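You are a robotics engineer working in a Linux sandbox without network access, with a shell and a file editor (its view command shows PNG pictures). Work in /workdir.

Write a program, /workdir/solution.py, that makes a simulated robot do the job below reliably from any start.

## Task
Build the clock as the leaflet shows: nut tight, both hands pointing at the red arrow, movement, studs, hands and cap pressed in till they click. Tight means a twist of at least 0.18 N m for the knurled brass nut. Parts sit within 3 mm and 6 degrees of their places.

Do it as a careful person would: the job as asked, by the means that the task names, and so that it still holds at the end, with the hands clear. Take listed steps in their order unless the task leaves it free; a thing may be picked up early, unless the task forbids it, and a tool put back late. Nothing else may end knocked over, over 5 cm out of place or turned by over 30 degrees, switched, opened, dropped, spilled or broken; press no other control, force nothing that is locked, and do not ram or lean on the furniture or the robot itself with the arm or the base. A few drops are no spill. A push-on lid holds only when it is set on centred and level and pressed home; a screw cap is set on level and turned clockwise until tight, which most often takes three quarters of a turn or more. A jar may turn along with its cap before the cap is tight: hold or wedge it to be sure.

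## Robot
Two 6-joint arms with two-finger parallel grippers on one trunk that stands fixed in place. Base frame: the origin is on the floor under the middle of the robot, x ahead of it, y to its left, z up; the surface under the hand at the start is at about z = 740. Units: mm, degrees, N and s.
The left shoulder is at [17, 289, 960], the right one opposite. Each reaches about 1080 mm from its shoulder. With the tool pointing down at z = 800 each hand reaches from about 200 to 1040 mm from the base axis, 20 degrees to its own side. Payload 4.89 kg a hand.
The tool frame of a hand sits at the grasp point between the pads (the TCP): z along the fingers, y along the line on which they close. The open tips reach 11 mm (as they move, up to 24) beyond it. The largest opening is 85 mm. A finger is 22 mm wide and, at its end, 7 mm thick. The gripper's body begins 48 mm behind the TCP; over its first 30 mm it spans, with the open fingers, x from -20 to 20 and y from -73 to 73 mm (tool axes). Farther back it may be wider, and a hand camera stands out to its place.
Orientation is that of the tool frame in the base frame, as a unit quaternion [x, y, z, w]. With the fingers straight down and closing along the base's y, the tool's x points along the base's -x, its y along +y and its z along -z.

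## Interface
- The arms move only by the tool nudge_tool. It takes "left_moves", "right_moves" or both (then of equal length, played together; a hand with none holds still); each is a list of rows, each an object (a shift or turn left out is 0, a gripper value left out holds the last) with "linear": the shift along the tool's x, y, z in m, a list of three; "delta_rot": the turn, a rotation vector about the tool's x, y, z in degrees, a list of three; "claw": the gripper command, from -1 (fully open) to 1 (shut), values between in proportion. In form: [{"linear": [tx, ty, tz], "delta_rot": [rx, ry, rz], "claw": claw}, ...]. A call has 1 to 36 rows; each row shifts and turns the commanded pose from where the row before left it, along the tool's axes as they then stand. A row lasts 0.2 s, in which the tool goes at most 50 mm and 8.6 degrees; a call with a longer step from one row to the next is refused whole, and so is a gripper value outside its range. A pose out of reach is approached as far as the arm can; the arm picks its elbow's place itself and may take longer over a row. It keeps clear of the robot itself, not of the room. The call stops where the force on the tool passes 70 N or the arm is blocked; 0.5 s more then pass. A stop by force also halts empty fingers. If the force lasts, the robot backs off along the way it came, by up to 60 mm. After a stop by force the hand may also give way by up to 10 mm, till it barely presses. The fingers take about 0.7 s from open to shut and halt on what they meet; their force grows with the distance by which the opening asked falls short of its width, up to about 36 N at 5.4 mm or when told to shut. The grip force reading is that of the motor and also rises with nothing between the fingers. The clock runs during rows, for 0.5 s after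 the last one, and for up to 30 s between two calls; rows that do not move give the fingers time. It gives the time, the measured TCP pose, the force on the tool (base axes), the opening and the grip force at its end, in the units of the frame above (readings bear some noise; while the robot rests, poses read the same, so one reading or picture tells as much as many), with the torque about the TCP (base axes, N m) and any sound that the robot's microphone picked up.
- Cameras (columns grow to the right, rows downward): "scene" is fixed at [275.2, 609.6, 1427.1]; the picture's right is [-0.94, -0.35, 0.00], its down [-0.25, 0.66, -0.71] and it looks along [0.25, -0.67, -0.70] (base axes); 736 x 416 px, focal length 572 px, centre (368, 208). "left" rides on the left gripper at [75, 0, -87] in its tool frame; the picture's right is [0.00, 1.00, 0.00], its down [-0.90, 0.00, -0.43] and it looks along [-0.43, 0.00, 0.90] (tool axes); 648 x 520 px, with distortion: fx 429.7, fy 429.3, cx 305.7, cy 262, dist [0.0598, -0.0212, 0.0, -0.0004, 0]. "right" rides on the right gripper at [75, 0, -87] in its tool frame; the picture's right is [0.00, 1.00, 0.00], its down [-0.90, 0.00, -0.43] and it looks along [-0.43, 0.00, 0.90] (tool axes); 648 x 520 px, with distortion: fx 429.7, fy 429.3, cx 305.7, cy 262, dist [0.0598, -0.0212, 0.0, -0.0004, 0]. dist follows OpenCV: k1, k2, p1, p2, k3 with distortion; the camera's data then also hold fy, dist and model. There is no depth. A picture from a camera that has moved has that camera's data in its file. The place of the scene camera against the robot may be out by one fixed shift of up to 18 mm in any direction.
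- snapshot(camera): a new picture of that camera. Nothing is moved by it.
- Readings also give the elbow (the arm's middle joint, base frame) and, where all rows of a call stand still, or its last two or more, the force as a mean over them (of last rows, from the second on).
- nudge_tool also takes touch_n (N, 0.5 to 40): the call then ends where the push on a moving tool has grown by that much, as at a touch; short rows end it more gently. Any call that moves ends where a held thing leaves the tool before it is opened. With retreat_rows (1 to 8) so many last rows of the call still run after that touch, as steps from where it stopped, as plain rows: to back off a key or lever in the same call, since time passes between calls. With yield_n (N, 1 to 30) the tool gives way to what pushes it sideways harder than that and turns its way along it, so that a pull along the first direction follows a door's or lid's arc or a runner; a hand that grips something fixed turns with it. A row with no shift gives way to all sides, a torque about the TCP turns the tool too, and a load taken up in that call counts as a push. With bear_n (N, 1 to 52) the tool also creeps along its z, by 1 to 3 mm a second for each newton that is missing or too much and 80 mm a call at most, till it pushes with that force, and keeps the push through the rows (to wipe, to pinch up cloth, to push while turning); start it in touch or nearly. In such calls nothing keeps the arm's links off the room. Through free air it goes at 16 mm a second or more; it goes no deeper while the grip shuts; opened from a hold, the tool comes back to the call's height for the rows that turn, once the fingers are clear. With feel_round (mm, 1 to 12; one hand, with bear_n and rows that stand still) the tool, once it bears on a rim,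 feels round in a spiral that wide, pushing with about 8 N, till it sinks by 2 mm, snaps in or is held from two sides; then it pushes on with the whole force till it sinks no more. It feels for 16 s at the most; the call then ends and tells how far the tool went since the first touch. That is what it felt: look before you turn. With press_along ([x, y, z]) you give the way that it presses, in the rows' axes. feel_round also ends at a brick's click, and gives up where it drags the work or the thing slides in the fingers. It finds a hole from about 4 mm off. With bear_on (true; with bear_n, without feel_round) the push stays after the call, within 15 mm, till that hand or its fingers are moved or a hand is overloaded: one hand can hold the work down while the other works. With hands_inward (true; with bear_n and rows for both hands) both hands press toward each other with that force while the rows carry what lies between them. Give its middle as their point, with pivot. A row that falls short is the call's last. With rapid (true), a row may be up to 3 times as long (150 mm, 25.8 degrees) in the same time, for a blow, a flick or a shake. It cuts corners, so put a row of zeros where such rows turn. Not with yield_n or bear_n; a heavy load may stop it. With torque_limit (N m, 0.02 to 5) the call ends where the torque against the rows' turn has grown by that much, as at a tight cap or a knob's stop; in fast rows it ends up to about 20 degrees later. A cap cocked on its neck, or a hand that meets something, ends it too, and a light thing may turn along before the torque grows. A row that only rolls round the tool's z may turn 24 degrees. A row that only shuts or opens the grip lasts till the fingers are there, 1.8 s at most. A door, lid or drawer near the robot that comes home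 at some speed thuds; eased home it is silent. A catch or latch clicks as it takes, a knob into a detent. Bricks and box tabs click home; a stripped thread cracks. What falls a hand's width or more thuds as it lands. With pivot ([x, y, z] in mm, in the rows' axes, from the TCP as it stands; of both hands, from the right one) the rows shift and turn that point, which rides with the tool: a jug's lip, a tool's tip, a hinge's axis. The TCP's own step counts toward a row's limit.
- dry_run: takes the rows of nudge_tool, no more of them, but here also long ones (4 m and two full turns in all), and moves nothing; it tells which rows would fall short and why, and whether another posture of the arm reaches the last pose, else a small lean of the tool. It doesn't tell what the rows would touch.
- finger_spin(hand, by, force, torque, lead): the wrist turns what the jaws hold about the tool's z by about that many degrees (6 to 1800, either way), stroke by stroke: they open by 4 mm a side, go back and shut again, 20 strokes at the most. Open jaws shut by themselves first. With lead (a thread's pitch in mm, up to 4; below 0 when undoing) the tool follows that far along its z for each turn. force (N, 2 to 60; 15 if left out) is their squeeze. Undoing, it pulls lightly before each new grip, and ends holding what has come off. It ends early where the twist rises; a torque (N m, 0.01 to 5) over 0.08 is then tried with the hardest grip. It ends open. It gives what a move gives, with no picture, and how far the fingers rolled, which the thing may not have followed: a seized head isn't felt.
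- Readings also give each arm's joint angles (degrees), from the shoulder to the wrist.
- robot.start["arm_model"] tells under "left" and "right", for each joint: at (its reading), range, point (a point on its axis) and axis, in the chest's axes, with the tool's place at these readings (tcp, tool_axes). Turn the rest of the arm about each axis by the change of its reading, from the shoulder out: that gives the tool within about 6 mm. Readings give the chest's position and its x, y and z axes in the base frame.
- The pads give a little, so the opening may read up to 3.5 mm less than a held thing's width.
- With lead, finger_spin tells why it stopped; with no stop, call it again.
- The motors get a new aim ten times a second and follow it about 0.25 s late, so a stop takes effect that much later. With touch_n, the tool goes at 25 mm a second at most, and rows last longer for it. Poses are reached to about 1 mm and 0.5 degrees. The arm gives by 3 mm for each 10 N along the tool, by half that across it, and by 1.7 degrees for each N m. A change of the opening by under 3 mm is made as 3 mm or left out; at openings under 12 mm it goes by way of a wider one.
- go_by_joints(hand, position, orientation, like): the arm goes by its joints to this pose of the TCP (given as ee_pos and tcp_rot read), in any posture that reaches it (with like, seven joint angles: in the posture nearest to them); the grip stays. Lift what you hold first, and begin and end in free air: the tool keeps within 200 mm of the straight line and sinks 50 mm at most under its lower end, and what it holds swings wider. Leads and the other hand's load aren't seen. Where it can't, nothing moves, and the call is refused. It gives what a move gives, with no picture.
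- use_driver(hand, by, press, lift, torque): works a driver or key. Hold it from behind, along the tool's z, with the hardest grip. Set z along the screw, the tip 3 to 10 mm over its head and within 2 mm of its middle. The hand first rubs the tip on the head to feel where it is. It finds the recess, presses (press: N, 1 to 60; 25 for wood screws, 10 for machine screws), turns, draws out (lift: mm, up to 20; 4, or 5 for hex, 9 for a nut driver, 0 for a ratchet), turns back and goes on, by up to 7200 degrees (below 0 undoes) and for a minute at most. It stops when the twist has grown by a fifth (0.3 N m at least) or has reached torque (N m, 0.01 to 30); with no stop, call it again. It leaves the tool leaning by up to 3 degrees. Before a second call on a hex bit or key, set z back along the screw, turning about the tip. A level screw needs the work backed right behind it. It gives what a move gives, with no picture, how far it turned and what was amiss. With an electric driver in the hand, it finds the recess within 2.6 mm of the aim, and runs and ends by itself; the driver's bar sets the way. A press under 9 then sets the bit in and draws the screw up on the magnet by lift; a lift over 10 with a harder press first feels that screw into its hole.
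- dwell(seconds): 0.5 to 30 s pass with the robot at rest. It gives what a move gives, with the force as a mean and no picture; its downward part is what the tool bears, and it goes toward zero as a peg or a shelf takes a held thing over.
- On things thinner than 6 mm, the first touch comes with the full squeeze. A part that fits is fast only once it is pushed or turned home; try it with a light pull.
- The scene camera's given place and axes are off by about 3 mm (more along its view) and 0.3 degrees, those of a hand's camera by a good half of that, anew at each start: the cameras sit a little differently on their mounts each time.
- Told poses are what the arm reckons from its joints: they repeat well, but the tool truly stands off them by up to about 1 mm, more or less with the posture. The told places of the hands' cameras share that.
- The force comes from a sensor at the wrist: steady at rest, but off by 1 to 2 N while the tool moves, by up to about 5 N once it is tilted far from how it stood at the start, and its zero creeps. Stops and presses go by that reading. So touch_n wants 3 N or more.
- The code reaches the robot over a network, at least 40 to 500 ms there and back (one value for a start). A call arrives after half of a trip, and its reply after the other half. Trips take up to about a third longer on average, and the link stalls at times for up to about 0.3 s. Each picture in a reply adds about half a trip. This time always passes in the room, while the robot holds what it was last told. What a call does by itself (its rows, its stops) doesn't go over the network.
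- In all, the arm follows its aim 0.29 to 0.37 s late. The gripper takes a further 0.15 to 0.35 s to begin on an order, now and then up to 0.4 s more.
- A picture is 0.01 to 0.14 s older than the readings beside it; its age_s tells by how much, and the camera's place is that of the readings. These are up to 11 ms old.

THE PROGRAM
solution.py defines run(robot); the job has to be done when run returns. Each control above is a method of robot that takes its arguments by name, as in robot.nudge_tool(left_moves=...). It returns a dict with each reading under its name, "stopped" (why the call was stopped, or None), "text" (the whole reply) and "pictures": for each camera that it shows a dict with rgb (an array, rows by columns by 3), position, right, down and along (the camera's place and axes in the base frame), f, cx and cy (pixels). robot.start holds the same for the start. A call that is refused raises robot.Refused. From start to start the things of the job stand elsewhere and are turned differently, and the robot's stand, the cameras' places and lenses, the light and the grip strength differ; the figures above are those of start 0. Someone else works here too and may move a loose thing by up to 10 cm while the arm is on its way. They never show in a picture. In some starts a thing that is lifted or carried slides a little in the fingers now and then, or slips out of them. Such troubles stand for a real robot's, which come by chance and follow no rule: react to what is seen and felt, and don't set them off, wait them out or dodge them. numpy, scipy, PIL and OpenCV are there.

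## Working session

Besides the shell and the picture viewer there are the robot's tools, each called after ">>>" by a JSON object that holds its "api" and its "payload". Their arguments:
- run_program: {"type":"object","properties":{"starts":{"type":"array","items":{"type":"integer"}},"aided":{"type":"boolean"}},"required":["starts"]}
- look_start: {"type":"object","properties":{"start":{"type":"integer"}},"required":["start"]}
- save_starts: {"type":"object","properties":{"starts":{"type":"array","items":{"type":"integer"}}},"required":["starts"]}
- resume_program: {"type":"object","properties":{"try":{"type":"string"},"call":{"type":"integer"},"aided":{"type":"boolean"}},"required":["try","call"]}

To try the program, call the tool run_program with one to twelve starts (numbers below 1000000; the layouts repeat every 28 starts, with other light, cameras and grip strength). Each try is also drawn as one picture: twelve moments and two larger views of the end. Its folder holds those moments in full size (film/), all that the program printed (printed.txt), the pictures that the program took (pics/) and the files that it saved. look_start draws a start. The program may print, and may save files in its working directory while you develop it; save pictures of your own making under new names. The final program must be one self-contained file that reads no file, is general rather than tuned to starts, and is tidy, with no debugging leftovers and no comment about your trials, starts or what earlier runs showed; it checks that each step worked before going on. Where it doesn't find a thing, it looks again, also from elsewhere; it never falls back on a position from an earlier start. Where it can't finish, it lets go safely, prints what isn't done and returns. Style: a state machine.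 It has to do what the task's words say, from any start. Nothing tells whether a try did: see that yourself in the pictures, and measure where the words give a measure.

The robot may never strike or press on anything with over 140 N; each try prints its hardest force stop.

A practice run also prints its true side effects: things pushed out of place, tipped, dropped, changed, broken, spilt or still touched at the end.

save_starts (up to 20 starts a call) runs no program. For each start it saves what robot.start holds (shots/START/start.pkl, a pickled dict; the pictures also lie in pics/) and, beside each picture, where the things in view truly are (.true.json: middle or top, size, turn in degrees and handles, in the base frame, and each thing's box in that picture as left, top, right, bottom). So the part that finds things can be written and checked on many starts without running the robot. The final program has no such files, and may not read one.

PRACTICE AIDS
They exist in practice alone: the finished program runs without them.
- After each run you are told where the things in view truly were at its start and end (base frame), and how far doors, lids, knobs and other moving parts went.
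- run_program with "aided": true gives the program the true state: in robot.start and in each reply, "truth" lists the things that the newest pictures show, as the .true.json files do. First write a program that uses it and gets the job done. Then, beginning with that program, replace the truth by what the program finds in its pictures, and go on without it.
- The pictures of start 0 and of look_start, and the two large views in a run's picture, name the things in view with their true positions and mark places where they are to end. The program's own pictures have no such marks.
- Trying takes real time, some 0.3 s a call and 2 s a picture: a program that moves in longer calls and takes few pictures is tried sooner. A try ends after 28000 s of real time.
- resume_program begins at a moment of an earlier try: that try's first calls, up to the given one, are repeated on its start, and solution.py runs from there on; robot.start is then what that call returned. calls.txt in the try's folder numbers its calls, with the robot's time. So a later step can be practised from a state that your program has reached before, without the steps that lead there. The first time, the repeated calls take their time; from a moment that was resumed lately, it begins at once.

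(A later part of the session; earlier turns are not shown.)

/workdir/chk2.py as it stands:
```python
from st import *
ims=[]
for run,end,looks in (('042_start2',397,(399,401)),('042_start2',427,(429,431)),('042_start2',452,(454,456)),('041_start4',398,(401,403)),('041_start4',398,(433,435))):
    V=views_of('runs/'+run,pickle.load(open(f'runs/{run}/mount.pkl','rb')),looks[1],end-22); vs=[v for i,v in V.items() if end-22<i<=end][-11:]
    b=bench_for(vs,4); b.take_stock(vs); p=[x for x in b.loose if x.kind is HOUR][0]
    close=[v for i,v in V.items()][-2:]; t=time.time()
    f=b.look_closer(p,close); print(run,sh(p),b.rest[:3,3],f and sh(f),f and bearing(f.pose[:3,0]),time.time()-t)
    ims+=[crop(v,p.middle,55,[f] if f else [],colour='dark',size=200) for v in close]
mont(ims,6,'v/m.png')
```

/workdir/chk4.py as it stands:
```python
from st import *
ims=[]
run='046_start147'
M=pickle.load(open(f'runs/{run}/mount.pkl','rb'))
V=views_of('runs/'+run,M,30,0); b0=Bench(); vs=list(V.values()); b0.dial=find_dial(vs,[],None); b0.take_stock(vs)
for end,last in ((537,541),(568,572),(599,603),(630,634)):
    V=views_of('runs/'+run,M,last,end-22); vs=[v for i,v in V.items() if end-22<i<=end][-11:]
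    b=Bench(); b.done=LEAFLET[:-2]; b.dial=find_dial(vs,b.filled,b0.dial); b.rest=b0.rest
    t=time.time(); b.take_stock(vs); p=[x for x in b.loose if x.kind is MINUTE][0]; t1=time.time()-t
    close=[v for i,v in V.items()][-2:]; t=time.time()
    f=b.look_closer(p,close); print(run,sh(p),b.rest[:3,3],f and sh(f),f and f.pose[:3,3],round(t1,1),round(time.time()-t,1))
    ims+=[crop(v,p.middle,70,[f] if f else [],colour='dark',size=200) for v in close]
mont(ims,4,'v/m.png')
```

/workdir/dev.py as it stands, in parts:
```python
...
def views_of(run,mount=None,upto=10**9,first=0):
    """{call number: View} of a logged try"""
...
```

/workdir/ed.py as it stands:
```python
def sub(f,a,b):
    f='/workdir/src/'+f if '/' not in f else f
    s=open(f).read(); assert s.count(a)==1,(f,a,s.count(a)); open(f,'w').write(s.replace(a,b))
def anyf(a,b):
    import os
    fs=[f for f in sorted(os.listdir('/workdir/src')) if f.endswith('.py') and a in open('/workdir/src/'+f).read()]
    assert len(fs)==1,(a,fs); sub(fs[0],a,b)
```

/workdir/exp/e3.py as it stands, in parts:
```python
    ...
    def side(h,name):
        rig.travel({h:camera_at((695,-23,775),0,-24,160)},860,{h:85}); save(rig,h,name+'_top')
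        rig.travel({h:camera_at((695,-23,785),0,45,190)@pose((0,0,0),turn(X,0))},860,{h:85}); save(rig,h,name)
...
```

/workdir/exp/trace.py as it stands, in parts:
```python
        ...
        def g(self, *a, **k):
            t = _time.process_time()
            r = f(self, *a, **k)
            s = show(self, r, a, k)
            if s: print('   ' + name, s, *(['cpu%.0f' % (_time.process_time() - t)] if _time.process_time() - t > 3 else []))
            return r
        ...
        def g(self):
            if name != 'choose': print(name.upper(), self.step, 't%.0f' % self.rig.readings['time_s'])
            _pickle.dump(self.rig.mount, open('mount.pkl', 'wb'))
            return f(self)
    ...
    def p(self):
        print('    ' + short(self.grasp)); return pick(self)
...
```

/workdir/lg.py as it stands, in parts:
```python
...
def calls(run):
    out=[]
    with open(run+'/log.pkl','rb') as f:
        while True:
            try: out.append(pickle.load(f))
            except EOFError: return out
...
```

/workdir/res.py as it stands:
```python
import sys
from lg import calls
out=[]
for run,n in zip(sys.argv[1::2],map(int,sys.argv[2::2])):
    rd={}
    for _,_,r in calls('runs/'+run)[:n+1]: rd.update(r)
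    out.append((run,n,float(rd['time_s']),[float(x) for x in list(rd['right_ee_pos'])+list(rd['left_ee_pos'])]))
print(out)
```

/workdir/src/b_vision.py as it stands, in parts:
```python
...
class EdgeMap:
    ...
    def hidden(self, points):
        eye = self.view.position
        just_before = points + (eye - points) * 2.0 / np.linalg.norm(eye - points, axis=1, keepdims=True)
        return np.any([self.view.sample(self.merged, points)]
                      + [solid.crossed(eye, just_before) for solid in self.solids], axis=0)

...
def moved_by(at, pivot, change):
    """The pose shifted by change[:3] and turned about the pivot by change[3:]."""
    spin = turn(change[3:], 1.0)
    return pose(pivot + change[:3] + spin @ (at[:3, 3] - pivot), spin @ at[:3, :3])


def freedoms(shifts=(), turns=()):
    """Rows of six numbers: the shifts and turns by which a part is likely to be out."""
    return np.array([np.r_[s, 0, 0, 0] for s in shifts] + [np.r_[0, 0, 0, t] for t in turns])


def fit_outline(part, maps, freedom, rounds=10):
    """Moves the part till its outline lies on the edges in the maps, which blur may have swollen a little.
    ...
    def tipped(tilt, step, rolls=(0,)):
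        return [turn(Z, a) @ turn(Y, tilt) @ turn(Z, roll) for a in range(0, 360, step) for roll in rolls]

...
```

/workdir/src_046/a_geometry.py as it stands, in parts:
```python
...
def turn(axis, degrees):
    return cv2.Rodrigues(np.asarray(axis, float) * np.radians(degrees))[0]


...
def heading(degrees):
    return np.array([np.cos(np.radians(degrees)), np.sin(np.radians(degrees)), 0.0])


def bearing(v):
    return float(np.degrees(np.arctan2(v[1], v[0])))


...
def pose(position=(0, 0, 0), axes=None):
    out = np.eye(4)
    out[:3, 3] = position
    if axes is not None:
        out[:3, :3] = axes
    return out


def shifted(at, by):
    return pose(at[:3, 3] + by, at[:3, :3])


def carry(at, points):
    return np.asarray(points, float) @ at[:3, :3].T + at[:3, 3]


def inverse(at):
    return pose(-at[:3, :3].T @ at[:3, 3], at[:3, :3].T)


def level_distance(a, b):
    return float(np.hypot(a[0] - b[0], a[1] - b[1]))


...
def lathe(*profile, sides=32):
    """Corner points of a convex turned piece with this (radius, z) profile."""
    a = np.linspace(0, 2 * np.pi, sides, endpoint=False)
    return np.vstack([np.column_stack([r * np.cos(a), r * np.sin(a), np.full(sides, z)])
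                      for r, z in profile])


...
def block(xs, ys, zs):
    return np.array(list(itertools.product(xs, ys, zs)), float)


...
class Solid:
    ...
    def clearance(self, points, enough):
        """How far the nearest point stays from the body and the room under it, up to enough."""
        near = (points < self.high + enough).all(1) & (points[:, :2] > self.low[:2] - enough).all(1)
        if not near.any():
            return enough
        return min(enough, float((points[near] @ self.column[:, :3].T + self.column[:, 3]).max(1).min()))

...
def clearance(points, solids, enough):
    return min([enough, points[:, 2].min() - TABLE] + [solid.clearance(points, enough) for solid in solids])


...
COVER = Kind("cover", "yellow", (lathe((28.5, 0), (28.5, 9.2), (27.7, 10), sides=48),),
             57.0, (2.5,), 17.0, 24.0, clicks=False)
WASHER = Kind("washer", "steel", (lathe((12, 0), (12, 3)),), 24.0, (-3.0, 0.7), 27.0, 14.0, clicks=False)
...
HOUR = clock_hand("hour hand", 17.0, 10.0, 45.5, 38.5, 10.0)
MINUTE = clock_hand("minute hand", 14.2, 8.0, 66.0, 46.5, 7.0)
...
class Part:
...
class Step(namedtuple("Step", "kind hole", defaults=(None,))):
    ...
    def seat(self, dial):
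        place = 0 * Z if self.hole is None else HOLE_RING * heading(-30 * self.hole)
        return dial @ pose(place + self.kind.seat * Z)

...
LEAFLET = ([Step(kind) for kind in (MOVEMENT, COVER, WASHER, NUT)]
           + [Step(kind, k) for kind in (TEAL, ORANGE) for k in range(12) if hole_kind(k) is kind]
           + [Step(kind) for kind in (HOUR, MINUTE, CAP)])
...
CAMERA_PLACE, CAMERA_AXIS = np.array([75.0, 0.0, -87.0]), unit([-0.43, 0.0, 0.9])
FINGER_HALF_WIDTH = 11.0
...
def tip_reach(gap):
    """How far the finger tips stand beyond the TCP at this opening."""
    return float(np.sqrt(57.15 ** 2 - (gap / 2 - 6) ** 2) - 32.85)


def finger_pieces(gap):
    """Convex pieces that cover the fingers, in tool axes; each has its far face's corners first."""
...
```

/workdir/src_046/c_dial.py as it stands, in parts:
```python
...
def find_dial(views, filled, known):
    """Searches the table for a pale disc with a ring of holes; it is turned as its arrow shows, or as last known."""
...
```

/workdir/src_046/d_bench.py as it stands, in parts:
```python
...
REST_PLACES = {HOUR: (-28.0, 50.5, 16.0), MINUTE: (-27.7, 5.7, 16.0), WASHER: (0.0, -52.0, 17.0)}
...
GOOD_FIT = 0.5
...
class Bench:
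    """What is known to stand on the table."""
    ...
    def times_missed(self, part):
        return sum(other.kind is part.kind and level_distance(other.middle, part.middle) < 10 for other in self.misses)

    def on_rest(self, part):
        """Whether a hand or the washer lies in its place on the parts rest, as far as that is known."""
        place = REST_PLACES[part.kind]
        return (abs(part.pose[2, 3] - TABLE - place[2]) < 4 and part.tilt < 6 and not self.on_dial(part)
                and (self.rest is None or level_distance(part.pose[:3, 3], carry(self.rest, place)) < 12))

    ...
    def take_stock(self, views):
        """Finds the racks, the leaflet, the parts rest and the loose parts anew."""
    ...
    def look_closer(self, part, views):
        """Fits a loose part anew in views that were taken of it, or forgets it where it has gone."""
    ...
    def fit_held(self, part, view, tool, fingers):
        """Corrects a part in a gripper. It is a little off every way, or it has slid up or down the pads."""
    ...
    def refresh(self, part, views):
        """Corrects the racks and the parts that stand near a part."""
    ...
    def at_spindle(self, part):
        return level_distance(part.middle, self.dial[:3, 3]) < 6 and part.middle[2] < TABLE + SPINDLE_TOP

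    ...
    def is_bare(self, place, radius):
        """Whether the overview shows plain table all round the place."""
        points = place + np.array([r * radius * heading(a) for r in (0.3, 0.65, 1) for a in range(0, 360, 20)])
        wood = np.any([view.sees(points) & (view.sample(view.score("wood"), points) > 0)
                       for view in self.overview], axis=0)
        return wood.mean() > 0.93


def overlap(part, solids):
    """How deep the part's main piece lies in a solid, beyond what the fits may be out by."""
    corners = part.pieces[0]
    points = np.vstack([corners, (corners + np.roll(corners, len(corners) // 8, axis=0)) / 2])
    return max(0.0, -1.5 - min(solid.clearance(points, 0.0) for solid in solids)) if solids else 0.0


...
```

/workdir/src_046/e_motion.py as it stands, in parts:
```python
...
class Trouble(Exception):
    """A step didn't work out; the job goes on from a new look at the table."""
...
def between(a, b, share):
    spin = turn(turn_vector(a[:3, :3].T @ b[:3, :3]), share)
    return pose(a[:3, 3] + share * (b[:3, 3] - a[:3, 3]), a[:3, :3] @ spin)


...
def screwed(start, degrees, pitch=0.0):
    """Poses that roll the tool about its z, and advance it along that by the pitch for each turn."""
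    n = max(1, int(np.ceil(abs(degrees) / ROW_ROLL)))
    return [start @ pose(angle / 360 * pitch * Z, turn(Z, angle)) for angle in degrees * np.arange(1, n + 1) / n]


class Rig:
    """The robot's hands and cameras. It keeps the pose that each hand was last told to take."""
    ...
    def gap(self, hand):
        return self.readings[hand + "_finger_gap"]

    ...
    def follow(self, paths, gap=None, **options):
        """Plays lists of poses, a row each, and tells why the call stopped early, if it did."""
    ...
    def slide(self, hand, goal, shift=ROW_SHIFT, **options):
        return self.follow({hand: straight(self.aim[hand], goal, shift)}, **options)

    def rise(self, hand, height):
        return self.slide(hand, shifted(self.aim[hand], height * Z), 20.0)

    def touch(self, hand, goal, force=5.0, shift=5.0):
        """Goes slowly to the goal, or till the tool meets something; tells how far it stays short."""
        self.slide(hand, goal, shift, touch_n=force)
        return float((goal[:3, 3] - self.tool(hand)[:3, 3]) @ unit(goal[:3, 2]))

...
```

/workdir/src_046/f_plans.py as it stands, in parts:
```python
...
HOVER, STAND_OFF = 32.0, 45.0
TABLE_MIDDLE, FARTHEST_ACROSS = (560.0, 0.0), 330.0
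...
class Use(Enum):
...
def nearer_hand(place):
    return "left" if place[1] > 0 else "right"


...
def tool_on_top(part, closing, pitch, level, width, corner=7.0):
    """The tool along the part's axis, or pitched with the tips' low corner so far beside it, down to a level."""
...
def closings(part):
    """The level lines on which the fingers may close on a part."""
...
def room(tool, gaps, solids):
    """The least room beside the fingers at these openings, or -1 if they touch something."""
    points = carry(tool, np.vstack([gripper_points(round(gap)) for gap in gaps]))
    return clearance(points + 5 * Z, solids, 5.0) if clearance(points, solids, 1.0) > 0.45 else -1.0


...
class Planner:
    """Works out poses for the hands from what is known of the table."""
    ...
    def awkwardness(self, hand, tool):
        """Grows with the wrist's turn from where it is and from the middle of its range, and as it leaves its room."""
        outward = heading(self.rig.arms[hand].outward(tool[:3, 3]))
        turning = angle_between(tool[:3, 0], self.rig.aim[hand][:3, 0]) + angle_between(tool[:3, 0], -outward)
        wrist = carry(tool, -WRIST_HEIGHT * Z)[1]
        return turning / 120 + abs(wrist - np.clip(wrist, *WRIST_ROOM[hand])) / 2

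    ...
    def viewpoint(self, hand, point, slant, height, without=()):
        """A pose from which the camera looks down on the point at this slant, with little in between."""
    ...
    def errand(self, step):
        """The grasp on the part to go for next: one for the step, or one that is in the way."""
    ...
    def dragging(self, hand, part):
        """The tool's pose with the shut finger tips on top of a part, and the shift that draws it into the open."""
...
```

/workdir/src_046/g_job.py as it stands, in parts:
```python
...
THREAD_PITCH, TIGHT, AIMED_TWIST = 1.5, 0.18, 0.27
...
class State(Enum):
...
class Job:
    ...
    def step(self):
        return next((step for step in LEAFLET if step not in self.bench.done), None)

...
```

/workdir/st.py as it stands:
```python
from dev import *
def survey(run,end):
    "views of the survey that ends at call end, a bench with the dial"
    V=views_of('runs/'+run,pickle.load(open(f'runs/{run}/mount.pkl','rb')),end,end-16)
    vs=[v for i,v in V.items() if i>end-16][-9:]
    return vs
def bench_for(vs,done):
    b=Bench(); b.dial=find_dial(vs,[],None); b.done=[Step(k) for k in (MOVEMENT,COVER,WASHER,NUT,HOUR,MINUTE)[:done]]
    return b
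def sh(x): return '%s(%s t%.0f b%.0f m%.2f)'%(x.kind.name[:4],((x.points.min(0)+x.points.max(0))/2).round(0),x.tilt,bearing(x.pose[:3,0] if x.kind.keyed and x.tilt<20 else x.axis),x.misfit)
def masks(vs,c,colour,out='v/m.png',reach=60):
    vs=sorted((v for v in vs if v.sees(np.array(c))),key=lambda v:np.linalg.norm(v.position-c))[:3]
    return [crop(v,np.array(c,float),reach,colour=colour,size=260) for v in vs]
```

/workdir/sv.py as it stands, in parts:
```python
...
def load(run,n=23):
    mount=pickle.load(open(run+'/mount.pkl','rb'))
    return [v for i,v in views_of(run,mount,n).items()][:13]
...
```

View /workdir/v/m.png

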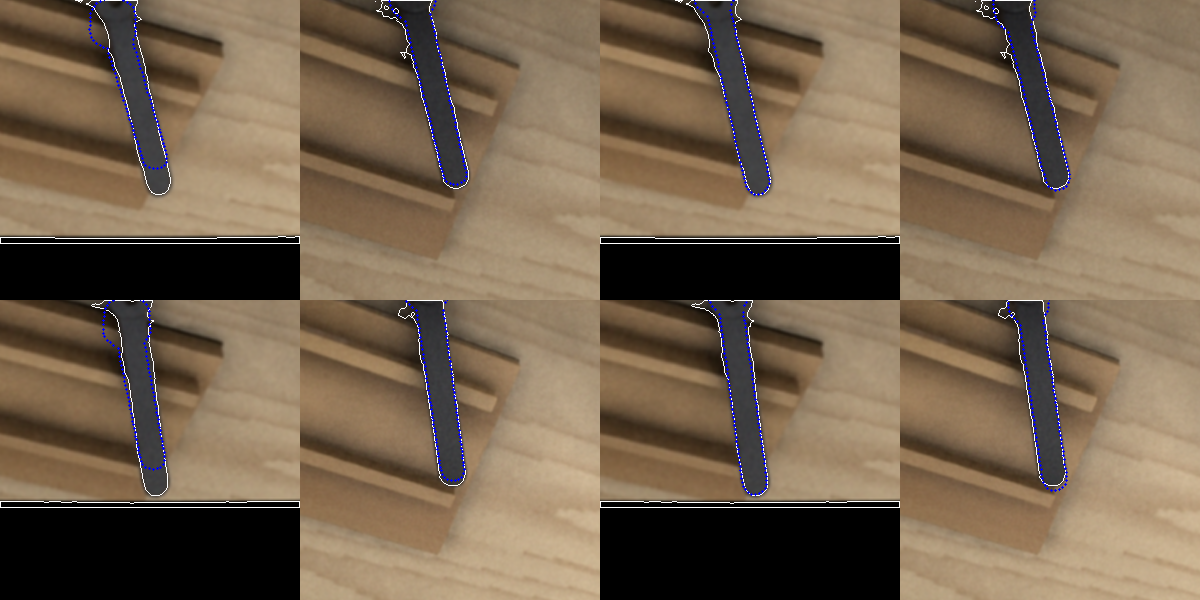

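```bash
cd /workdir && cp src_046/b_vision.py src/b_vision.py && cat > /tmp/e.py <<'EOF'
import sys; sys.path.insert(0,'/workdir')
from ed import *
# leaning guesses pivot about the whole part's centre too
anyf('''    guesses = [Part(part.kind, moved_by(part.pose, part.middle, np.r_[0, 0, 0, lean])) for lean in leans]
''','''    guesses = [Part(part.kind, moved_by(part.pose, part.middle, np.r_[0, 0, 0, lean])) for lean in leans]
    if part.kind in (HOUR, MINUTE):
        guesses += [Part(part.kind, moved_by(part.pose, carry(part.pose, 20 * X), np.r_[0, 0, 0, lean]))
                    for lean in leans[3:]]
''')
# view across the blade
anyf('''    def viewpoint(self, hand, point, slant, height, without=()):
        """A pose from which the camera looks down on the point at this slant, with little in between."""
        solids, options = self.bench.solids(without), []
        near = point + block((-6, 6), (-6, 6), (-4, 2))
        for yaw in range(0, 360, 20):
            eye = point + height * (Z - np.tan(np.radians(slant)) * heading(yaw))
''','''    def viewpoint(self, hand, part, slant):
        """A pose from which the camera looks down on the part at this slant, with little in between."""
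        solids, options = self.bench.solids([part]), []
        near = part.middle + block((-6, 6), (-6, 6), (-4, 2))
        # How a stray clock hand leans shows only from its side.
        blade = part.pose[:3, 0] * (part.kind in (HOUR, MINUTE) and not self.bench.on_rest(part))
        for yaw in range(0, 360, 20):
            eye = part.middle + LOOK_HEIGHT * (Z - np.tan(np.radians(slant)) * heading(yaw))
''')
anyf('''                options.append((5 * hidden.mean(), tool))''','''                options.append((5 * hidden.mean() + 4 * (blade @ heading(yaw)) ** 2, tool))''')
anyf('''self.planner.viewpoint(hand, part.middle, slant, 175.0, [part])''','''self.planner.viewpoint(hand, part, slant)''')
anyf('''HOVER, STAND_OFF = 32.0, 45.0''','''HOVER, STAND_OFF, LOOK_HEIGHT = 32.0, 45.0, 175.0''')
anyf('''        if fit is None or fit.misfit > 0.3 and not fit.kind.pin:''','''        if fit is None or fit.misfit > 0.2 and not fit.kind.pin:''')
# misses remember the closing line
anyf('''    examined: bool = False      # seen from close by
''','''    examined: bool = False      # seen from close by
    tried: np.ndarray = None    # the line on which the fingers were to close on it
''')
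anyf('''    def times_missed(self, part):
        return sum(other.kind is part.kind and level_distance(other.middle, part.middle) < 10 for other in self.misses)
''','''    def misses_of(self, part):
        return [other for other in self.misses if other.kind is part.kind and level_distance(other.middle, part.middle) < 10]
''')
anyf('''0.2 * (off_rest + self.times_missed(part))''','''0.2 * (off_rest + len(self.misses_of(part)))''')
anyf('''            far_off += max(0.0, level_distance(part.middle, self.taken.middle) - 350)''','''            far_off += 2 * max(0.0, level_distance(part.middle, self.taken.middle) - 350)''')
anyf('''        missed = self.bench.times_missed(part)      # then it is tried in other ways, by turns
        margins = (5.0, 3.5, 2.0) + ((12.0,) if missed else ())
        for grasp in grasps:
            grasp.cost += self.awkwardness(hand, grasp.tool) + 60 * (missed % 2 and grasp.use is not Use.SET_ASIDE)
''','''        misses = self.bench.misses_of(part)     # after a miss it is tried in other ways
        tried = [miss.tried for miss in misses if miss.tried is not None]
        margins = (5.0, 3.5, 2.0) + ((12.0,) if len(misses) % 2 else ())
        for grasp in grasps:
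            grasp.cost += self.awkwardness(hand, grasp.tool) + crowding(grasp.tool)
            grasp.cost += 10 * max([(line @ grasp.tool[:3, 1]) ** 2 for line in tried], default=0)
            if len(misses) % 2 and grasp.use is Use.SET_ASIDE:
                grasp.depth = 12.0
            elif len(misses) % 2:
                grasp.cost += 60
''')
anyf('''def held_by(tool, part):''','''def crowding(tool):
    """Grows as the fingers or the camera reach out over the things at the table's left end."""
    return max(0.0, carry(tool, [50 * Y, -50 * Y, CAMERA_PLACE])[:, 1].max() - LEFT_END) / 4


def held_by(tool, part):''')
anyf('''TABLE_MIDDLE, FARTHEST_ACROSS = (560.0, 0.0), 330.0''','''TABLE_MIDDLE, FARTHEST_ACROSS, LEFT_END = (560.0, 0.0), 330.0, 405.0''')
anyf('''    thin: bool = False      # the finger tips have to go right down to what the part lies on
''','''    depth: float = 0.0      # so much lower the finger tips feel for what the part lies on
''')
anyf('''kind.width, cost, kind.top - level < 3.5)''','''kind.width, cost, 4.0 * (kind.top - level < 3.5))''')
anyf('''width, 40 + along / 3, True)''','''width, 40 + along / 3, 4.0)''')
anyf('''                    options.append((lean / 4 + abs(offset) / 3, tool))''','''                    options.append((lean / 4 + abs(offset) / 3 + crowding(tool), tool))''')
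anyf('''        self.bench.misses.append(grasp.part)
        if part.misfit > GOOD_FIT + 0.1 and self.bench.times_missed(grasp.part) < 3:
            raise Trouble(f"the {part.kind.name} doesn't lie as it was seen")
        tool = part.pose @ inverse(grasp.part.pose) @ grasp.tool
        rig.slide(hand, shifted(tool, 30 * Z))
        if grasp.thin:
            short = rig.touch(hand, shifted(tool, -4 * Z), 3.5, 2.5) - 4
        else:
''','''        self.bench.misses.append(grasp.part)
        if part.misfit > GOOD_FIT + 0.1 and len(self.bench.misses_of(grasp.part)) < 3:
            raise Trouble(f"the {part.kind.name} doesn't lie as it was seen")
        tool = part.pose @ inverse(grasp.part.pose) @ grasp.tool
        grasp.part.tried = tool[:3, 1]
        rig.slide(hand, shifted(tool, 30 * Z))
        if grasp.depth:
            short = rig.touch(hand, shifted(tool, -grasp.depth * Z), 3.5, 2.5) - grasp.depth
        else:
''')
anyf('''        if rig.readings["stopped"] and not grasp.thin:
            rig.rise(hand, 0.8)
''','''        growth = tip_reach(grasp.width) - tip_reach(grasp.opening)      # the tips reach lower as they close
        if rig.readings["stopped"] and (growth > 1.5 or not grasp.depth):
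            rig.rise(hand, max(0.8, growth))
''')
anyf('''        self.bench.refresh(found, self.views)
''','''        self.bench.refresh(found, self.views)
        if len(self.bench.misses_of(found)) % 4 == 3 and self.bench.lies_free(found):
            self.part = found
            return State.DRAG
''')
anyf('''    def topmost(self, part):''','''    def lies_free(self, part):
        """Whether the part is neither on the spindle nor a stud in a hole."""
        return not (self.at_spindle(part) or part.kind.pin and part.tilt < 20)

    def topmost(self, part):''')
anyf('''not (part.examined and self.bench.at_spindle(part)))''','''(self.bench.lies_free(part) or not part.examined))''')
EOF
python3 /tmp/e.py; grep -n "times_missed\|\.thin" src/* exp/* | head; python3 chk4.py
```

```text
046_start147 minu([ 752. -188.  760.] t0 b33 m0.21) [ 782.17 -235.01  740.  ] minu([ 751. -189.  757.] t22 b-138 m0.15) [ 730.28 -203.13  743.88] 4.0 1.6
046_start147 minu([ 749. -190.  759.] t29 b-142 m0.11) [ 782.17 -235.01  740.  ] minu([ 751. -189.  758.] t23 b-135 m0.13) [ 730.24 -203.04  744.46] 3.5 1.6
046_start147 minu([ 748. -188.  759.] t28 b-155 m0.10) [ 782.17 -235.01  740.  ] minu([ 751. -187.  760.] t0 b28 m0.26) [ 725.37 -199.67  756.  ] 3.8 2.2
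046_start147 minu([ 754. -199.  744.] t0 b-0 m0.39) [ 782.17 -235.01  740.  ] minu([ 751. -187.  756.] t18 b28 m0.15) [ 727.24 -198.68  744.12] 3.7 1.8
```

```bash
cd /workdir && cat > chk6.py <<'EOF'
from st import *
class R: pass
def rig_of(run,n):
    L=calls('runs/'+run); rb=R(); rb.start=dict(L[0][2])
    for _,_,r in L[1:n+1]: rb.start.update(r)
    return Rig(rb)
for run,end,last,done,kind in (('046_start149',102,106,1,COVER),('046_start147',537,541,17,MINUTE)):
    M=pickle.load(open(f'runs/{run}/mount.pkl','rb'))
    V=views_of('runs/'+run,M,30,0); b0=Bench(); vs=list(V.values()); b0.dial=find_dial(vs,[],None); b0.take_stock(vs)
    V=views_of('runs/'+run,M,last,end-22); vs=[v for i,v in V.items() if end-22<i<=end][-11:]
    b=Bench(); b.done=LEAFLET[:done]; b.dial=find_dial(vs,b.filled,b0.dial); b.rest=b0.rest
    b.take_stock(vs); p=[x for x in b.loose if x.kind is kind][0]
    pl=Planner(rig_of(run,end),b); hand=nearer_hand(p.middle)
    for s in (42,8): t=pl.viewpoint(hand,p,s); print('view',s,t[:3,3],bearing(-t[:3,0]))
    f=b.look_closer(p,[v for i,v in V.items()][-2:])
    for k in range(5):
        t=time.time(); g=pl.errand(LEAFLET[done])
        print(k,sh(g.part),g.hand,g.use,round(g.cost,1),g.opening,g.depth,g.tool[:3,3],'closing',round(bearing(g.tool[:3,1])),'cam',carry(g.tool,CAMERA_PLACE),round(time.time()-t,1))
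        m=Part(kind,f.pose); m.tried=g.tool[:3,1]; b.misses.append(m)
    tool,way=pl.dragging(hand,f); print('drag',tool[:3,3],tool[:3,2],way)
EOF
python3 chk6.py; cat exp/trace.py | head -70
```

```text
view 42 [631.8  375.78 833.  ] -0.0
view 8 [761.74 393.02 833.  ] 20.0
0 cove([715. 376. 745.] t0 b0 m0.10) left Use.SET_IN 0.8 67.0 0.0 [714.76 375.98 762.18] closing 150 cam [677.26 311.02 849.18] 0.1
1 cove([715. 376. 745.] t0 b0 m0.10) left Use.SET_ASIDE 45.8 80.99999999999989 12.0 [714.76 375.98 761.18] closing 60 cam [649.81 413.48 848.18] 0.1
2 cove([715. 376. 745.] t0 b0 m0.10) left Use.SET_IN 6.6 67.0 0.0 [714.76 375.98 762.18] closing -165 cam [734.17 303.53 849.18] 0.1
3 cove([715. 376. 745.] t0 b0 m0.10) left Use.SET_ASIDE 51.6 80.99999999999994 12.0 [714.76 375.98 761.18] closing 105 cam [642.32 356.57 848.18] 0.1
4 cove([715. 376. 745.] t0 b0 m0.10) left Use.SET_IN 10.4 67.0 0.0 [714.76 375.98 762.18] closing 165 cam [695.35 303.53 849.18] 0.1
drag [714.76 375.98 773.98] [ 0.  0. -1.] [-37.59  13.68   0.  ]
view 42 [ 768.85 -275.27  847.51] 119.99999999999999
view 8 [ 702.36 -160.11  847.51] 119.99999999999999
0 minu([ 751. -189.  757.] t22 b-138 m0.15) right Use.SET_ASIDE 52.3 18.130817343453373 4.0 [ 757.56 -184.37  782.32] closing 125 cam [ 695.82 -226.95  869.32] 1.0
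1 minu([ 751. -189.  757.] t22 b-138 m0.15) right Use.SET_ASIDE 62.3 86.02507417720548 12.0 [ 735.64 -181.38  761.3 ] closing 65 cam [ 667.89 -149.2   848.3 ] 1.5
2 minu([ 751. -189.  757.] t22 b-138 m0.15) right Use.SET_ASIDE 62.3 18.130817343453373 4.0 [ 757.56 -184.37  782.32] closing 125 cam [ 695.82 -226.95  869.32] 1.1
3 minu([ 751. -189.  757.] t22 b-138 m0.15) right Use.SET_ASIDE 62.3 32.13081734345337 12.0 [ 757.56 -184.37  782.32] closing 125 cam [ 695.82 -226.95  869.32] 1.4
4 minu([ 751. -189.  757.] t22 b-138 m0.15) right Use.SET_ASIDE 62.3 18.130817343453373 4.0 [ 757.56 -184.37  782.32] closing 125 cam [ 695.82 -226.95  869.32] 1.1
drag [ 729.32 -204.    776.97] [ 0.  0. -1.] [-6.95 39.39  0.  ]


def _trace():
    def short(x):
        if isinstance(x, Part): return '%s(%s t%.0f b%.0f m%.2f)' % (x.kind.name[:4], x.pose[:3, 3].round(1), x.tilt, bearing(x.pose[:3, 0] if x.kind.keyed and x.tilt < 20 else x.axis), x.misfit)
        if isinstance(x, Grasp): return 'G(%s %s c%.0f open%.0f lean%.0f %s)' % (x.hand, x.use.name, x.cost, x.opening, angle_between(x.tool[:3, 2], -Z), short(x.part))
        if isinstance(x, float): return '%.2f' % x
        if isinstance(x, np.ndarray) and x.shape == (4, 4): return '%s b%.1f' % (x[:3, 3].round(1), bearing(x[:3, 0]))
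        return str(x)[:100]
    def wrap(cls, name, show):
        f = getattr(cls, name)
        def g(self, *a, **k):
            t = _time.process_time()
            r = f(self, *a, **k)
            s = show(self, r, a, k)
            if s: print('   ' + name, s, *(['cpu%.0f' % (_time.process_time() - t)] if _time.process_time() - t > 3 else []))
            return r
        setattr(cls, name, g)
    def state(name):
        f = getattr(Job, name)
        def g(self):
            if name != 'choose': print(name.upper(), self.step, 't%.0f' % self.rig.readings['time_s'])
            _pickle.dump(self.rig.mount, open('mount.pkl', 'wb'))
            return f(self)
        setattr(Job, name, g)
    for s in State:
        if s is not State.DONE: state(s.name.lower())
    def true(view, p):
        tr = [x for x in getattr(view, 'truth', None) or [] if np.linalg.norm(np.array(x['centre']) - (p.points.min(0) + p.points.max(0)) / 2) < 14 and p.kind.name.split()[0] in x['name']]
        return ' err%s y%.0f t%.0f' % (((p.points.min(0) + p.points.max(0)) / 2 - tr[0]['centre']).round(1), tr[0]['yaw'], tr[0]['tilt']) if tr else ''
    snap = Rig.snapshot
    def snapshot(self, hand):
        v = snap(self, hand); v.truth = self.readings.get('truth'); return v
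    Rig.snapshot = snapshot
    wrap(Planner, 'errand', lambda s, r, a, k: short(r))
    wrap(Bench, 'take_stock', lambda s, r, a, k: 'dial ' + short(s.dial) + ' racks %d rest %s n=%d ' % (len(s.racks), s.rest is not None, len(s.loose)) + ' '.join('%s(%.0f,%.0f,%.0f t%.0f m%.2f)' % (p.kind.name[:3], *p.middle - TABLE * Z, p.tilt, p.misfit) for p in s.loose))
    wrap(Bench, 'look_closer', lambda s, r, a, k: short(r) + (true(a[1][-1], r) if r else ''))
    wrap(Bench, 'fit_held', lambda s, r, a, k: 'moved %s turn %.1f m%.2f' % ((a[2][:3, :3].T @ (r.pose[:3, 3] - a[0].pose[:3, 3])).round(1), np.linalg.norm(turn_vector(r.pose[:3, :3] @ a[0].pose[:3, :3].T)), r.misfit) + true(a[1], r))
    wrap(Bench, 'fit_seat', lambda s, r, a, k: '%s m%.2f d%.1f turn %.1f' % (a[0], r.misfit, level_distance(r.pose[:3, 3], a[0].seat(s.dial)[:3, 3]), wrapped(bearing(r.pose[:3, 0]) - bearing(s.dial[:3, 0]))))
    wrap(Job, 'locate_dial', lambda s, r, a, k: '%s %s' % (r, short(s.bench.dial)))
    wrap(Job, 'twist_nut', lambda s, r, a, k: '%s %.2f' % (r, s.rig.twist(s.hand)))
    wrap(Job, 'take_nut', lambda s, r, a, k: 'left %.1f ahead %.0f z %.1f' % (a[0], r, s.rig.tool(s.hand)[2, 3]))
    wrap(Job, 'feel_top', lambda s, r, a, k: short(r))
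    wrap(Rig, 'touch', lambda s, r, a, k: '%.0fN %.1f %s%s' % (a[2] if len(a) > 2 else 5, r, 'stop' if s.readings['stopped'] else '', ''.join(' ' + l for l in s.readings['text'].split('\n') if l.startswith('heard'))))
    wrap(Rig, 'grip', lambda s, r, a, k: '%s %.1f %.0fN' % (a[0], r, s.readings[a[0] + '_grasp_force']) if a[1] == 0 else '')
    wrap(Rig, 'feel_in', lambda s, r, a, k: ' | '.join(l.split('; the comm')[0].split(': ', 1)[-1][:60] for l in s.readings['text'].split('\n') if l.startswith(('the ', 'heard', 'stopped'))) + ' z%.1f' % s.tool(a[0])[2, 3])
    pick = Job.pick
    def p(self):
        print('    ' + short(self.grasp)); return pick(self)
    Job.pick = p
    adj = Bench.adjust
    def adjust(self, part, views):
        r = adj(self, part, views)
        if len(views) == 3: print('   adjust', (r.pose[:3, 3] - part.pose[:3, 3]).round(1), 'm%.2f' % r.misfit)
        return r
    Bench.adjust = adjust


_trace()
```

```bash
cd /workdir && cat > /tmp/e.py <<'EOF'
import sys; sys.path.insert(0,'/workdir')
from ed import *
anyf('''    return max(0.0, carry(tool, [50 * Y, -50 * Y, CAMERA_PLACE])[:, 1].max() - LEFT_END) / 4''',
'''    outermost = np.vstack([block((-FINGER_HALF_WIDTH, FINGER_HALF_WIDTH), (-50, 50), (0,)), CAMERA_PLACE])
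    return max(0.0, carry(tool, outermost)[:, 1].max() - LEFT_END) / 4''')
anyf('''330.0, 405.0''','''330.0, 400.0''')
EOF
python3 /tmp/e.py; awk 'length>120{print FILENAME":"FNR": "$0}' src/[a-g]*.py; cat build.sh; python3 -m pyflakes --version 2>&1 | head -1
```

```text
src/b_vision.py:154:         places = [corner + step * np.r_[column, row, 0] for row, column in sorted(peaks, key=lambda at: -match[tuple(at)])]
src/b_vision.py:184:             if narrowest < girth < 1.35 * kind.radius and shortest < 2 * cv2.minEnclosingCircle(rim)[1] / length < longest:
src/b_vision.py:332:         return [tipped(0, 15)] + [tipped(tilt, 20, (roll,)) for tilt in (90, 114) for roll in (0, 90, 180, 270, 45, -45)]
src/d_bench.py:11:         lathe((7.5, -17), (7.5, 0), sides=12) + REST_PLACES[WASHER], lathe((4, 0), (4, 8), sides=8) + REST_PLACES[WASHER]]
src/d_bench.py:68:         foot = corner + step * np.column_stack([np.polyval(np.polyfit(on_line, fronts[on_line], 1), ends), ends, (0, 0)])
src/d_bench.py:162:         return part.misfit + far_off / 500 + 0.03 * overlap(part, self.solids()) + 0.2 * (off_rest + len(self.misses_of(part)))
src/d_bench.py:165:         return [other for other in self.misses if other.kind is part.kind and level_distance(other.middle, part.middle) < 10]
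src/d_bench.py:240:         slid = min((fit_outline(Part(kind, shifted(part.pose, by * down)), [edges], freedoms([4 * down, 0.6 * closing], turns))
src/d_bench.py:254:         return fit if fit.misfit < GOOD_FIT and level_distance(fit.pose[:3, 3], step.seat(self.dial)[:3, 3]) < 2 else None
src/f_plans.py:295:                 if all(room(shifted(tool, share * way + 4 * Z * bool(lean)), (0,), solids) > 0 for share in (0, 0.5, 1)):
src/f_plans.py:306:             tools = [tool_on_top(part, closing, pitch, step.kind.top, step.kind.straddle, 0.0) for closing in closings(part)]
src/f_plans.py:319:             if all(solid.clearance(place[None], radius) >= radius for solid in solids) and self.bench.is_bare(place, radius):
src/g_job.py:282:             stiff = rig.follow({hand: [pushed] * 2 + screwed(pushed, ahead, THREAD_PITCH * (left > 1))}, torque_limit=0.12)
src/g_job.py:427:         fingers = [] if view.hand == self.hand else [carry(tool, piece) for piece in finger_pieces(self.rig.gap(self.hand))]
#!/bin/bash
# build.sh [extra files]: dev build (RES="run call" replays a log first); build.sh final: without the harness
cd /workdir
if [ "$1" = final ]; then cat src/[a-y]*.py > solution.py; else cat src/[a-y]*.py "$@" src/z_dev.py > solution.py; fi
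if [ -n "$RES" ]; then R=$(python3 res.py $RES); sed -i "s/^_RESUME = None/_RESUME = $R/" solution.py; fi
python3 -m py_compile solution.py
python3.13: No module named pyflakes
```

```bash
cd /workdir && cat > /tmp/e.py <<'EOF'
import sys; sys.path.insert(0,'/workdir')
from ed import *
anyf('''        peaks = np.argwhere((match > 0) & (match >= cv2.dilate(match, np.ones((half, half)))))
''','''        peaks = np.argwhere((match > 0) & (match >= cv2.dilate(match, np.ones((half, half)))))
        peaks = sorted(peaks, key=lambda peak: -match[tuple(peak)])
''')
anyf('''for row, column in sorted(peaks, key=lambda at: -match[tuple(at)])]''','''for row, column in peaks]''')
anyf('''            if narrowest < girth < 1.35 * kind.radius and shortest < 2 * cv2.minEnclosingCircle(rim)[1] / length < longest:
''','''            extent = 2 * cv2.minEnclosingCircle(rim)[1]
            if narrowest < girth < 1.35 * kind.radius and shortest < extent / length < longest:
''')
anyf('''        return [tipped(0, 15)] + [tipped(tilt, 20, (roll,)) for tilt in (90, 114) for roll in (0, 90, 180, 270, 45, -45)]
''','''        return [tipped(0, 15)] + [tipped(tilt, 20, roll) for tilt in (90, 114) for roll in (0, 90, 180, 270, 45, -45)]
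''')
anyf('''    def tipped(tilt, step, rolls=(0,)):
        return [turn(Z, a) @ turn(Y, tilt) @ turn(Z, roll) for a in range(0, 360, step) for roll in rolls]
''','''    def tipped(tilt, step, roll=0):
        return [turn(Z, a) @ turn(Y, tilt) @ turn(Z, roll) for a in range(0, 360, step)]
''')
anyf('''        lathe((7.5, -17), (7.5, 0), sides=12) + REST_PLACES[WASHER], lathe((4, 0), (4, 8), sides=8) + REST_PLACES[WASHER]]
''','''        lathe((7.5, -17), (7.5, 0), sides=12) + REST_PLACES[WASHER],
        lathe((4, 0), (4, 8), sides=8) + REST_PLACES[WASHER]]
''')
anyf('''        foot = corner + step * np.column_stack([np.polyval(np.polyfit(on_line, fronts[on_line], 1), ends), ends, (0, 0)])
''','''        front = np.polyval(np.polyfit(on_line, fronts[on_line], 1), ends)
        foot = corner + step * np.column_stack([front, ends, (0, 0)])
''')
anyf('''        return part.misfit + far_off / 500 + 0.03 * overlap(part, self.solids()) + 0.2 * (off_rest + len(self.misses_of(part)))
''','''        return (part.misfit + far_off / 500 + 0.03 * overlap(part, self.solids())
                + 0.2 * (off_rest + len(self.misses_of(part))))
''')
anyf('''        return [other for other in self.misses if other.kind is part.kind and level_distance(other.middle, part.middle) < 10]
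''','''        return [other for other in self.misses
                if other.kind is part.kind and level_distance(other.middle, part.middle) < 10]
''')
anyf('''        slid = min((fit_outline(Part(kind, shifted(part.pose, by * down)), [edges], freedoms([4 * down, 0.6 * closing], turns))
                    for by in (-5, 5, 12)), key=lambda fit: fit.misfit)
''','''        sliding = freedoms([4 * down, 0.6 * closing], turns)
        slid = min((fit_outline(Part(kind, shifted(part.pose, by * down)), [edges], sliding) for by in (-5, 5, 12)),
                   key=lambda fit: fit.misfit)
''')
anyf('''        return fit if fit.misfit < GOOD_FIT and level_distance(fit.pose[:3, 3], step.seat(self.dial)[:3, 3]) < 2 else None
''','''        beside = level_distance(fit.pose[:3, 3], step.seat(self.dial)[:3, 3])
        return fit if fit.misfit < GOOD_FIT and beside < 2 else None
''')
anyf('''                if all(room(shifted(tool, share * way + 4 * Z * bool(lean)), (0,), solids) > 0 for share in (0, 0.5, 1)):
''','''                raised = shifted(tool, 4 * Z * bool(lean))
                if all(room(shifted(raised, share * way), (0,), solids) > 0 for share in (0, 0.5, 1)):
''')
anyf('''            tools = [tool_on_top(part, closing, pitch, step.kind.top, step.kind.straddle, 0.0) for closing in closings(part)]
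''','''            tools = [tool_on_top(part, closing, pitch, step.kind.top, step.kind.straddle, 0.0)
                     for closing in closings(part)]
''')
anyf('''            if all(solid.clearance(place[None], radius) >= radius for solid in solids) and self.bench.is_bare(place, radius):
''','''            clear = all(solid.clearance(place[None], radius) >= radius for solid in solids)
            if clear and self.bench.is_bare(place, radius):
''')
anyf('''            stiff = rig.follow({hand: [pushed] * 2 + screwed(pushed, ahead, THREAD_PITCH * (left > 1))}, torque_limit=0.12)
''','''            stroke = [pushed] * 2 + screwed(pushed, ahead, THREAD_PITCH * (left > 1))
            stiff = rig.follow({hand: stroke}, torque_limit=0.12)
''')
anyf('''        fingers = [] if view.hand == self.hand else [carry(tool, piece) for piece in finger_pieces(self.rig.gap(self.hand))]
        return self.bench.fit_held(part, view, tool, fingers)
''','''        fingers = [carry(tool, piece) for piece in finger_pieces(self.rig.gap(self.hand))]
        return self.bench.fit_held(part, view, tool, [] if view.hand == self.hand else fingers)
''')
EOF
python3 /tmp/e.py; awk 'length>120{print FILENAME":"FNR": "$0}' src/[a-g]*.py
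cat > unused.py <<'EOF'
import ast,glob,collections,re
src=''.join(open(f).read() for f in sorted(glob.glob('/workdir/src/[a-y]*.py')))
t=ast.parse(src); words=collections.Counter(re.findall(r'\w+',src))
for n in ast.walk(t):
    if isinstance(n,(ast.FunctionDef,ast.ClassDef)) and words[n.name]<2 and n.name.upper() not in words: print('def',n.name)
    if isinstance(n,ast.Name) and isinstance(n.ctx,ast.Store) and words[n.id]<2: print('name',n.id,n.lineno)
    if isinstance(n,ast.Attribute) and isinstance(n.ctx,ast.Store) and words[n.attr]<2: print('attr',n.attr)
    if isinstance(n,(ast.Import,ast.ImportFrom)):
        for a in n.names:
            if words[(a.asname or a.name)]<2: print('import',a.name)
    if isinstance(n,ast.FunctionDef):
        loads={m.id for m in ast.walk(n) if isinstance(m,ast.Name) and isinstance(m.ctx,ast.Load)}
        for m in ast.walk(n):
            if isinstance(m,ast.Name) and isinstance(m.ctx,ast.Store) and m.id not in loads and m.id!='_': print('local',n.name,m.id)
        for a in n.args.args:
            if a.arg not in loads and a.arg!='self': print('arg',n.name,a.arg)
EOF
python3 unused.py; python3 chk6.py | cut -c1-170; python3 chk2.py | cut -c1-200; ./build.sh exp/trace.py
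```

```text
def __str__
view 42 [631.8  375.78 833.  ] -0.0
view 8 [761.74 393.02 833.  ] 20.0
0 cove([715. 376. 745.] t0 b0 m0.10) left Use.SET_IN 1.1 67.0 0.0 [714.76 375.98 762.18] closing 165 cam [695.35 303.53 849.18] 0.1
1 cove([715. 376. 745.] t0 b0 m0.10) left Use.SET_ASIDE 48.7 81.0 12.0 [714.76 375.98 761.18] closing 75 cam [642.32 395.39 848.18] 0.1
2 cove([715. 376. 745.] t0 b0 m0.10) left Use.SET_IN 9.1 67.0 0.0 [714.76 375.98 762.18] closing -165 cam [734.17 303.53 849.18] 0.1
3 cove([715. 376. 745.] t0 b0 m0.10) left Use.SET_ASIDE 52.1 81.0 12.0 [714.76 375.98 761.18] closing 180 cam [714.76 300.98 848.18] 0.1
4 cove([715. 376. 745.] t0 b0 m0.10) left Use.SET_IN 11.1 67.0 0.0 [714.76 375.98 762.18] closing 165 cam [695.35 303.53 849.18] 0.1
drag [714.76 375.98 773.98] [ 0.  0. -1.] [-37.59  13.68   0.  ]
view 42 [ 768.85 -275.27  847.51] 119.99999999999999
view 8 [ 702.36 -160.11  847.51] 119.99999999999999
0 minu([ 751. -189.  757.] t22 b-138 m0.15) right Use.SET_ASIDE 52.3 18.130817343453373 4.0 [ 757.56 -184.37  782.32] closing 125 cam [ 695.82 -226.95  869.32] 1.0
1 minu([ 751. -189.  757.] t22 b-138 m0.15) right Use.SET_ASIDE 62.3 86.02507417720548 12.0 [ 735.64 -181.38  761.3 ] closing 65 cam [ 667.89 -149.2   848.3 ] 1.5
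2 minu([ 751. -189.  757.] t22 b-138 m0.15) right Use.SET_ASIDE 62.3 18.130817343453373 4.0 [ 757.56 -184.37  782.32] closing 125 cam [ 695.82 -226.95  869.32] 1.1
3 minu([ 751. -189.  757.] t22 b-138 m0.15) right Use.SET_ASIDE 62.3 32.13081734345337 12.0 [ 757.56 -184.37  782.32] closing 125 cam [ 695.82 -226.95  869.32] 1.3
4 minu([ 751. -189.  757.] t22 b-138 m0.15) right Use.SET_ASIDE 62.3 18.130817343453373 4.0 [ 757.56 -184.37  782.32] closing 125 cam [ 695.82 -226.95  869.32] 1.1
drag [ 729.32 -204.    776.97] [ 0.  0. -1.] [-6.95 39.39  0.  ]
Traceback (most recent call last):
  File "/workdir/chk2.py", line 7, in <module>
    f=b.look_closer(p,close); print(run,sh(p),b.rest[:3,3],f and sh(f),f and bearing(f.pose[:3,0]),time.time()-t)
                                              ~~~~~~^^^^^^
TypeError: 'NoneType' object is not subscriptable
```

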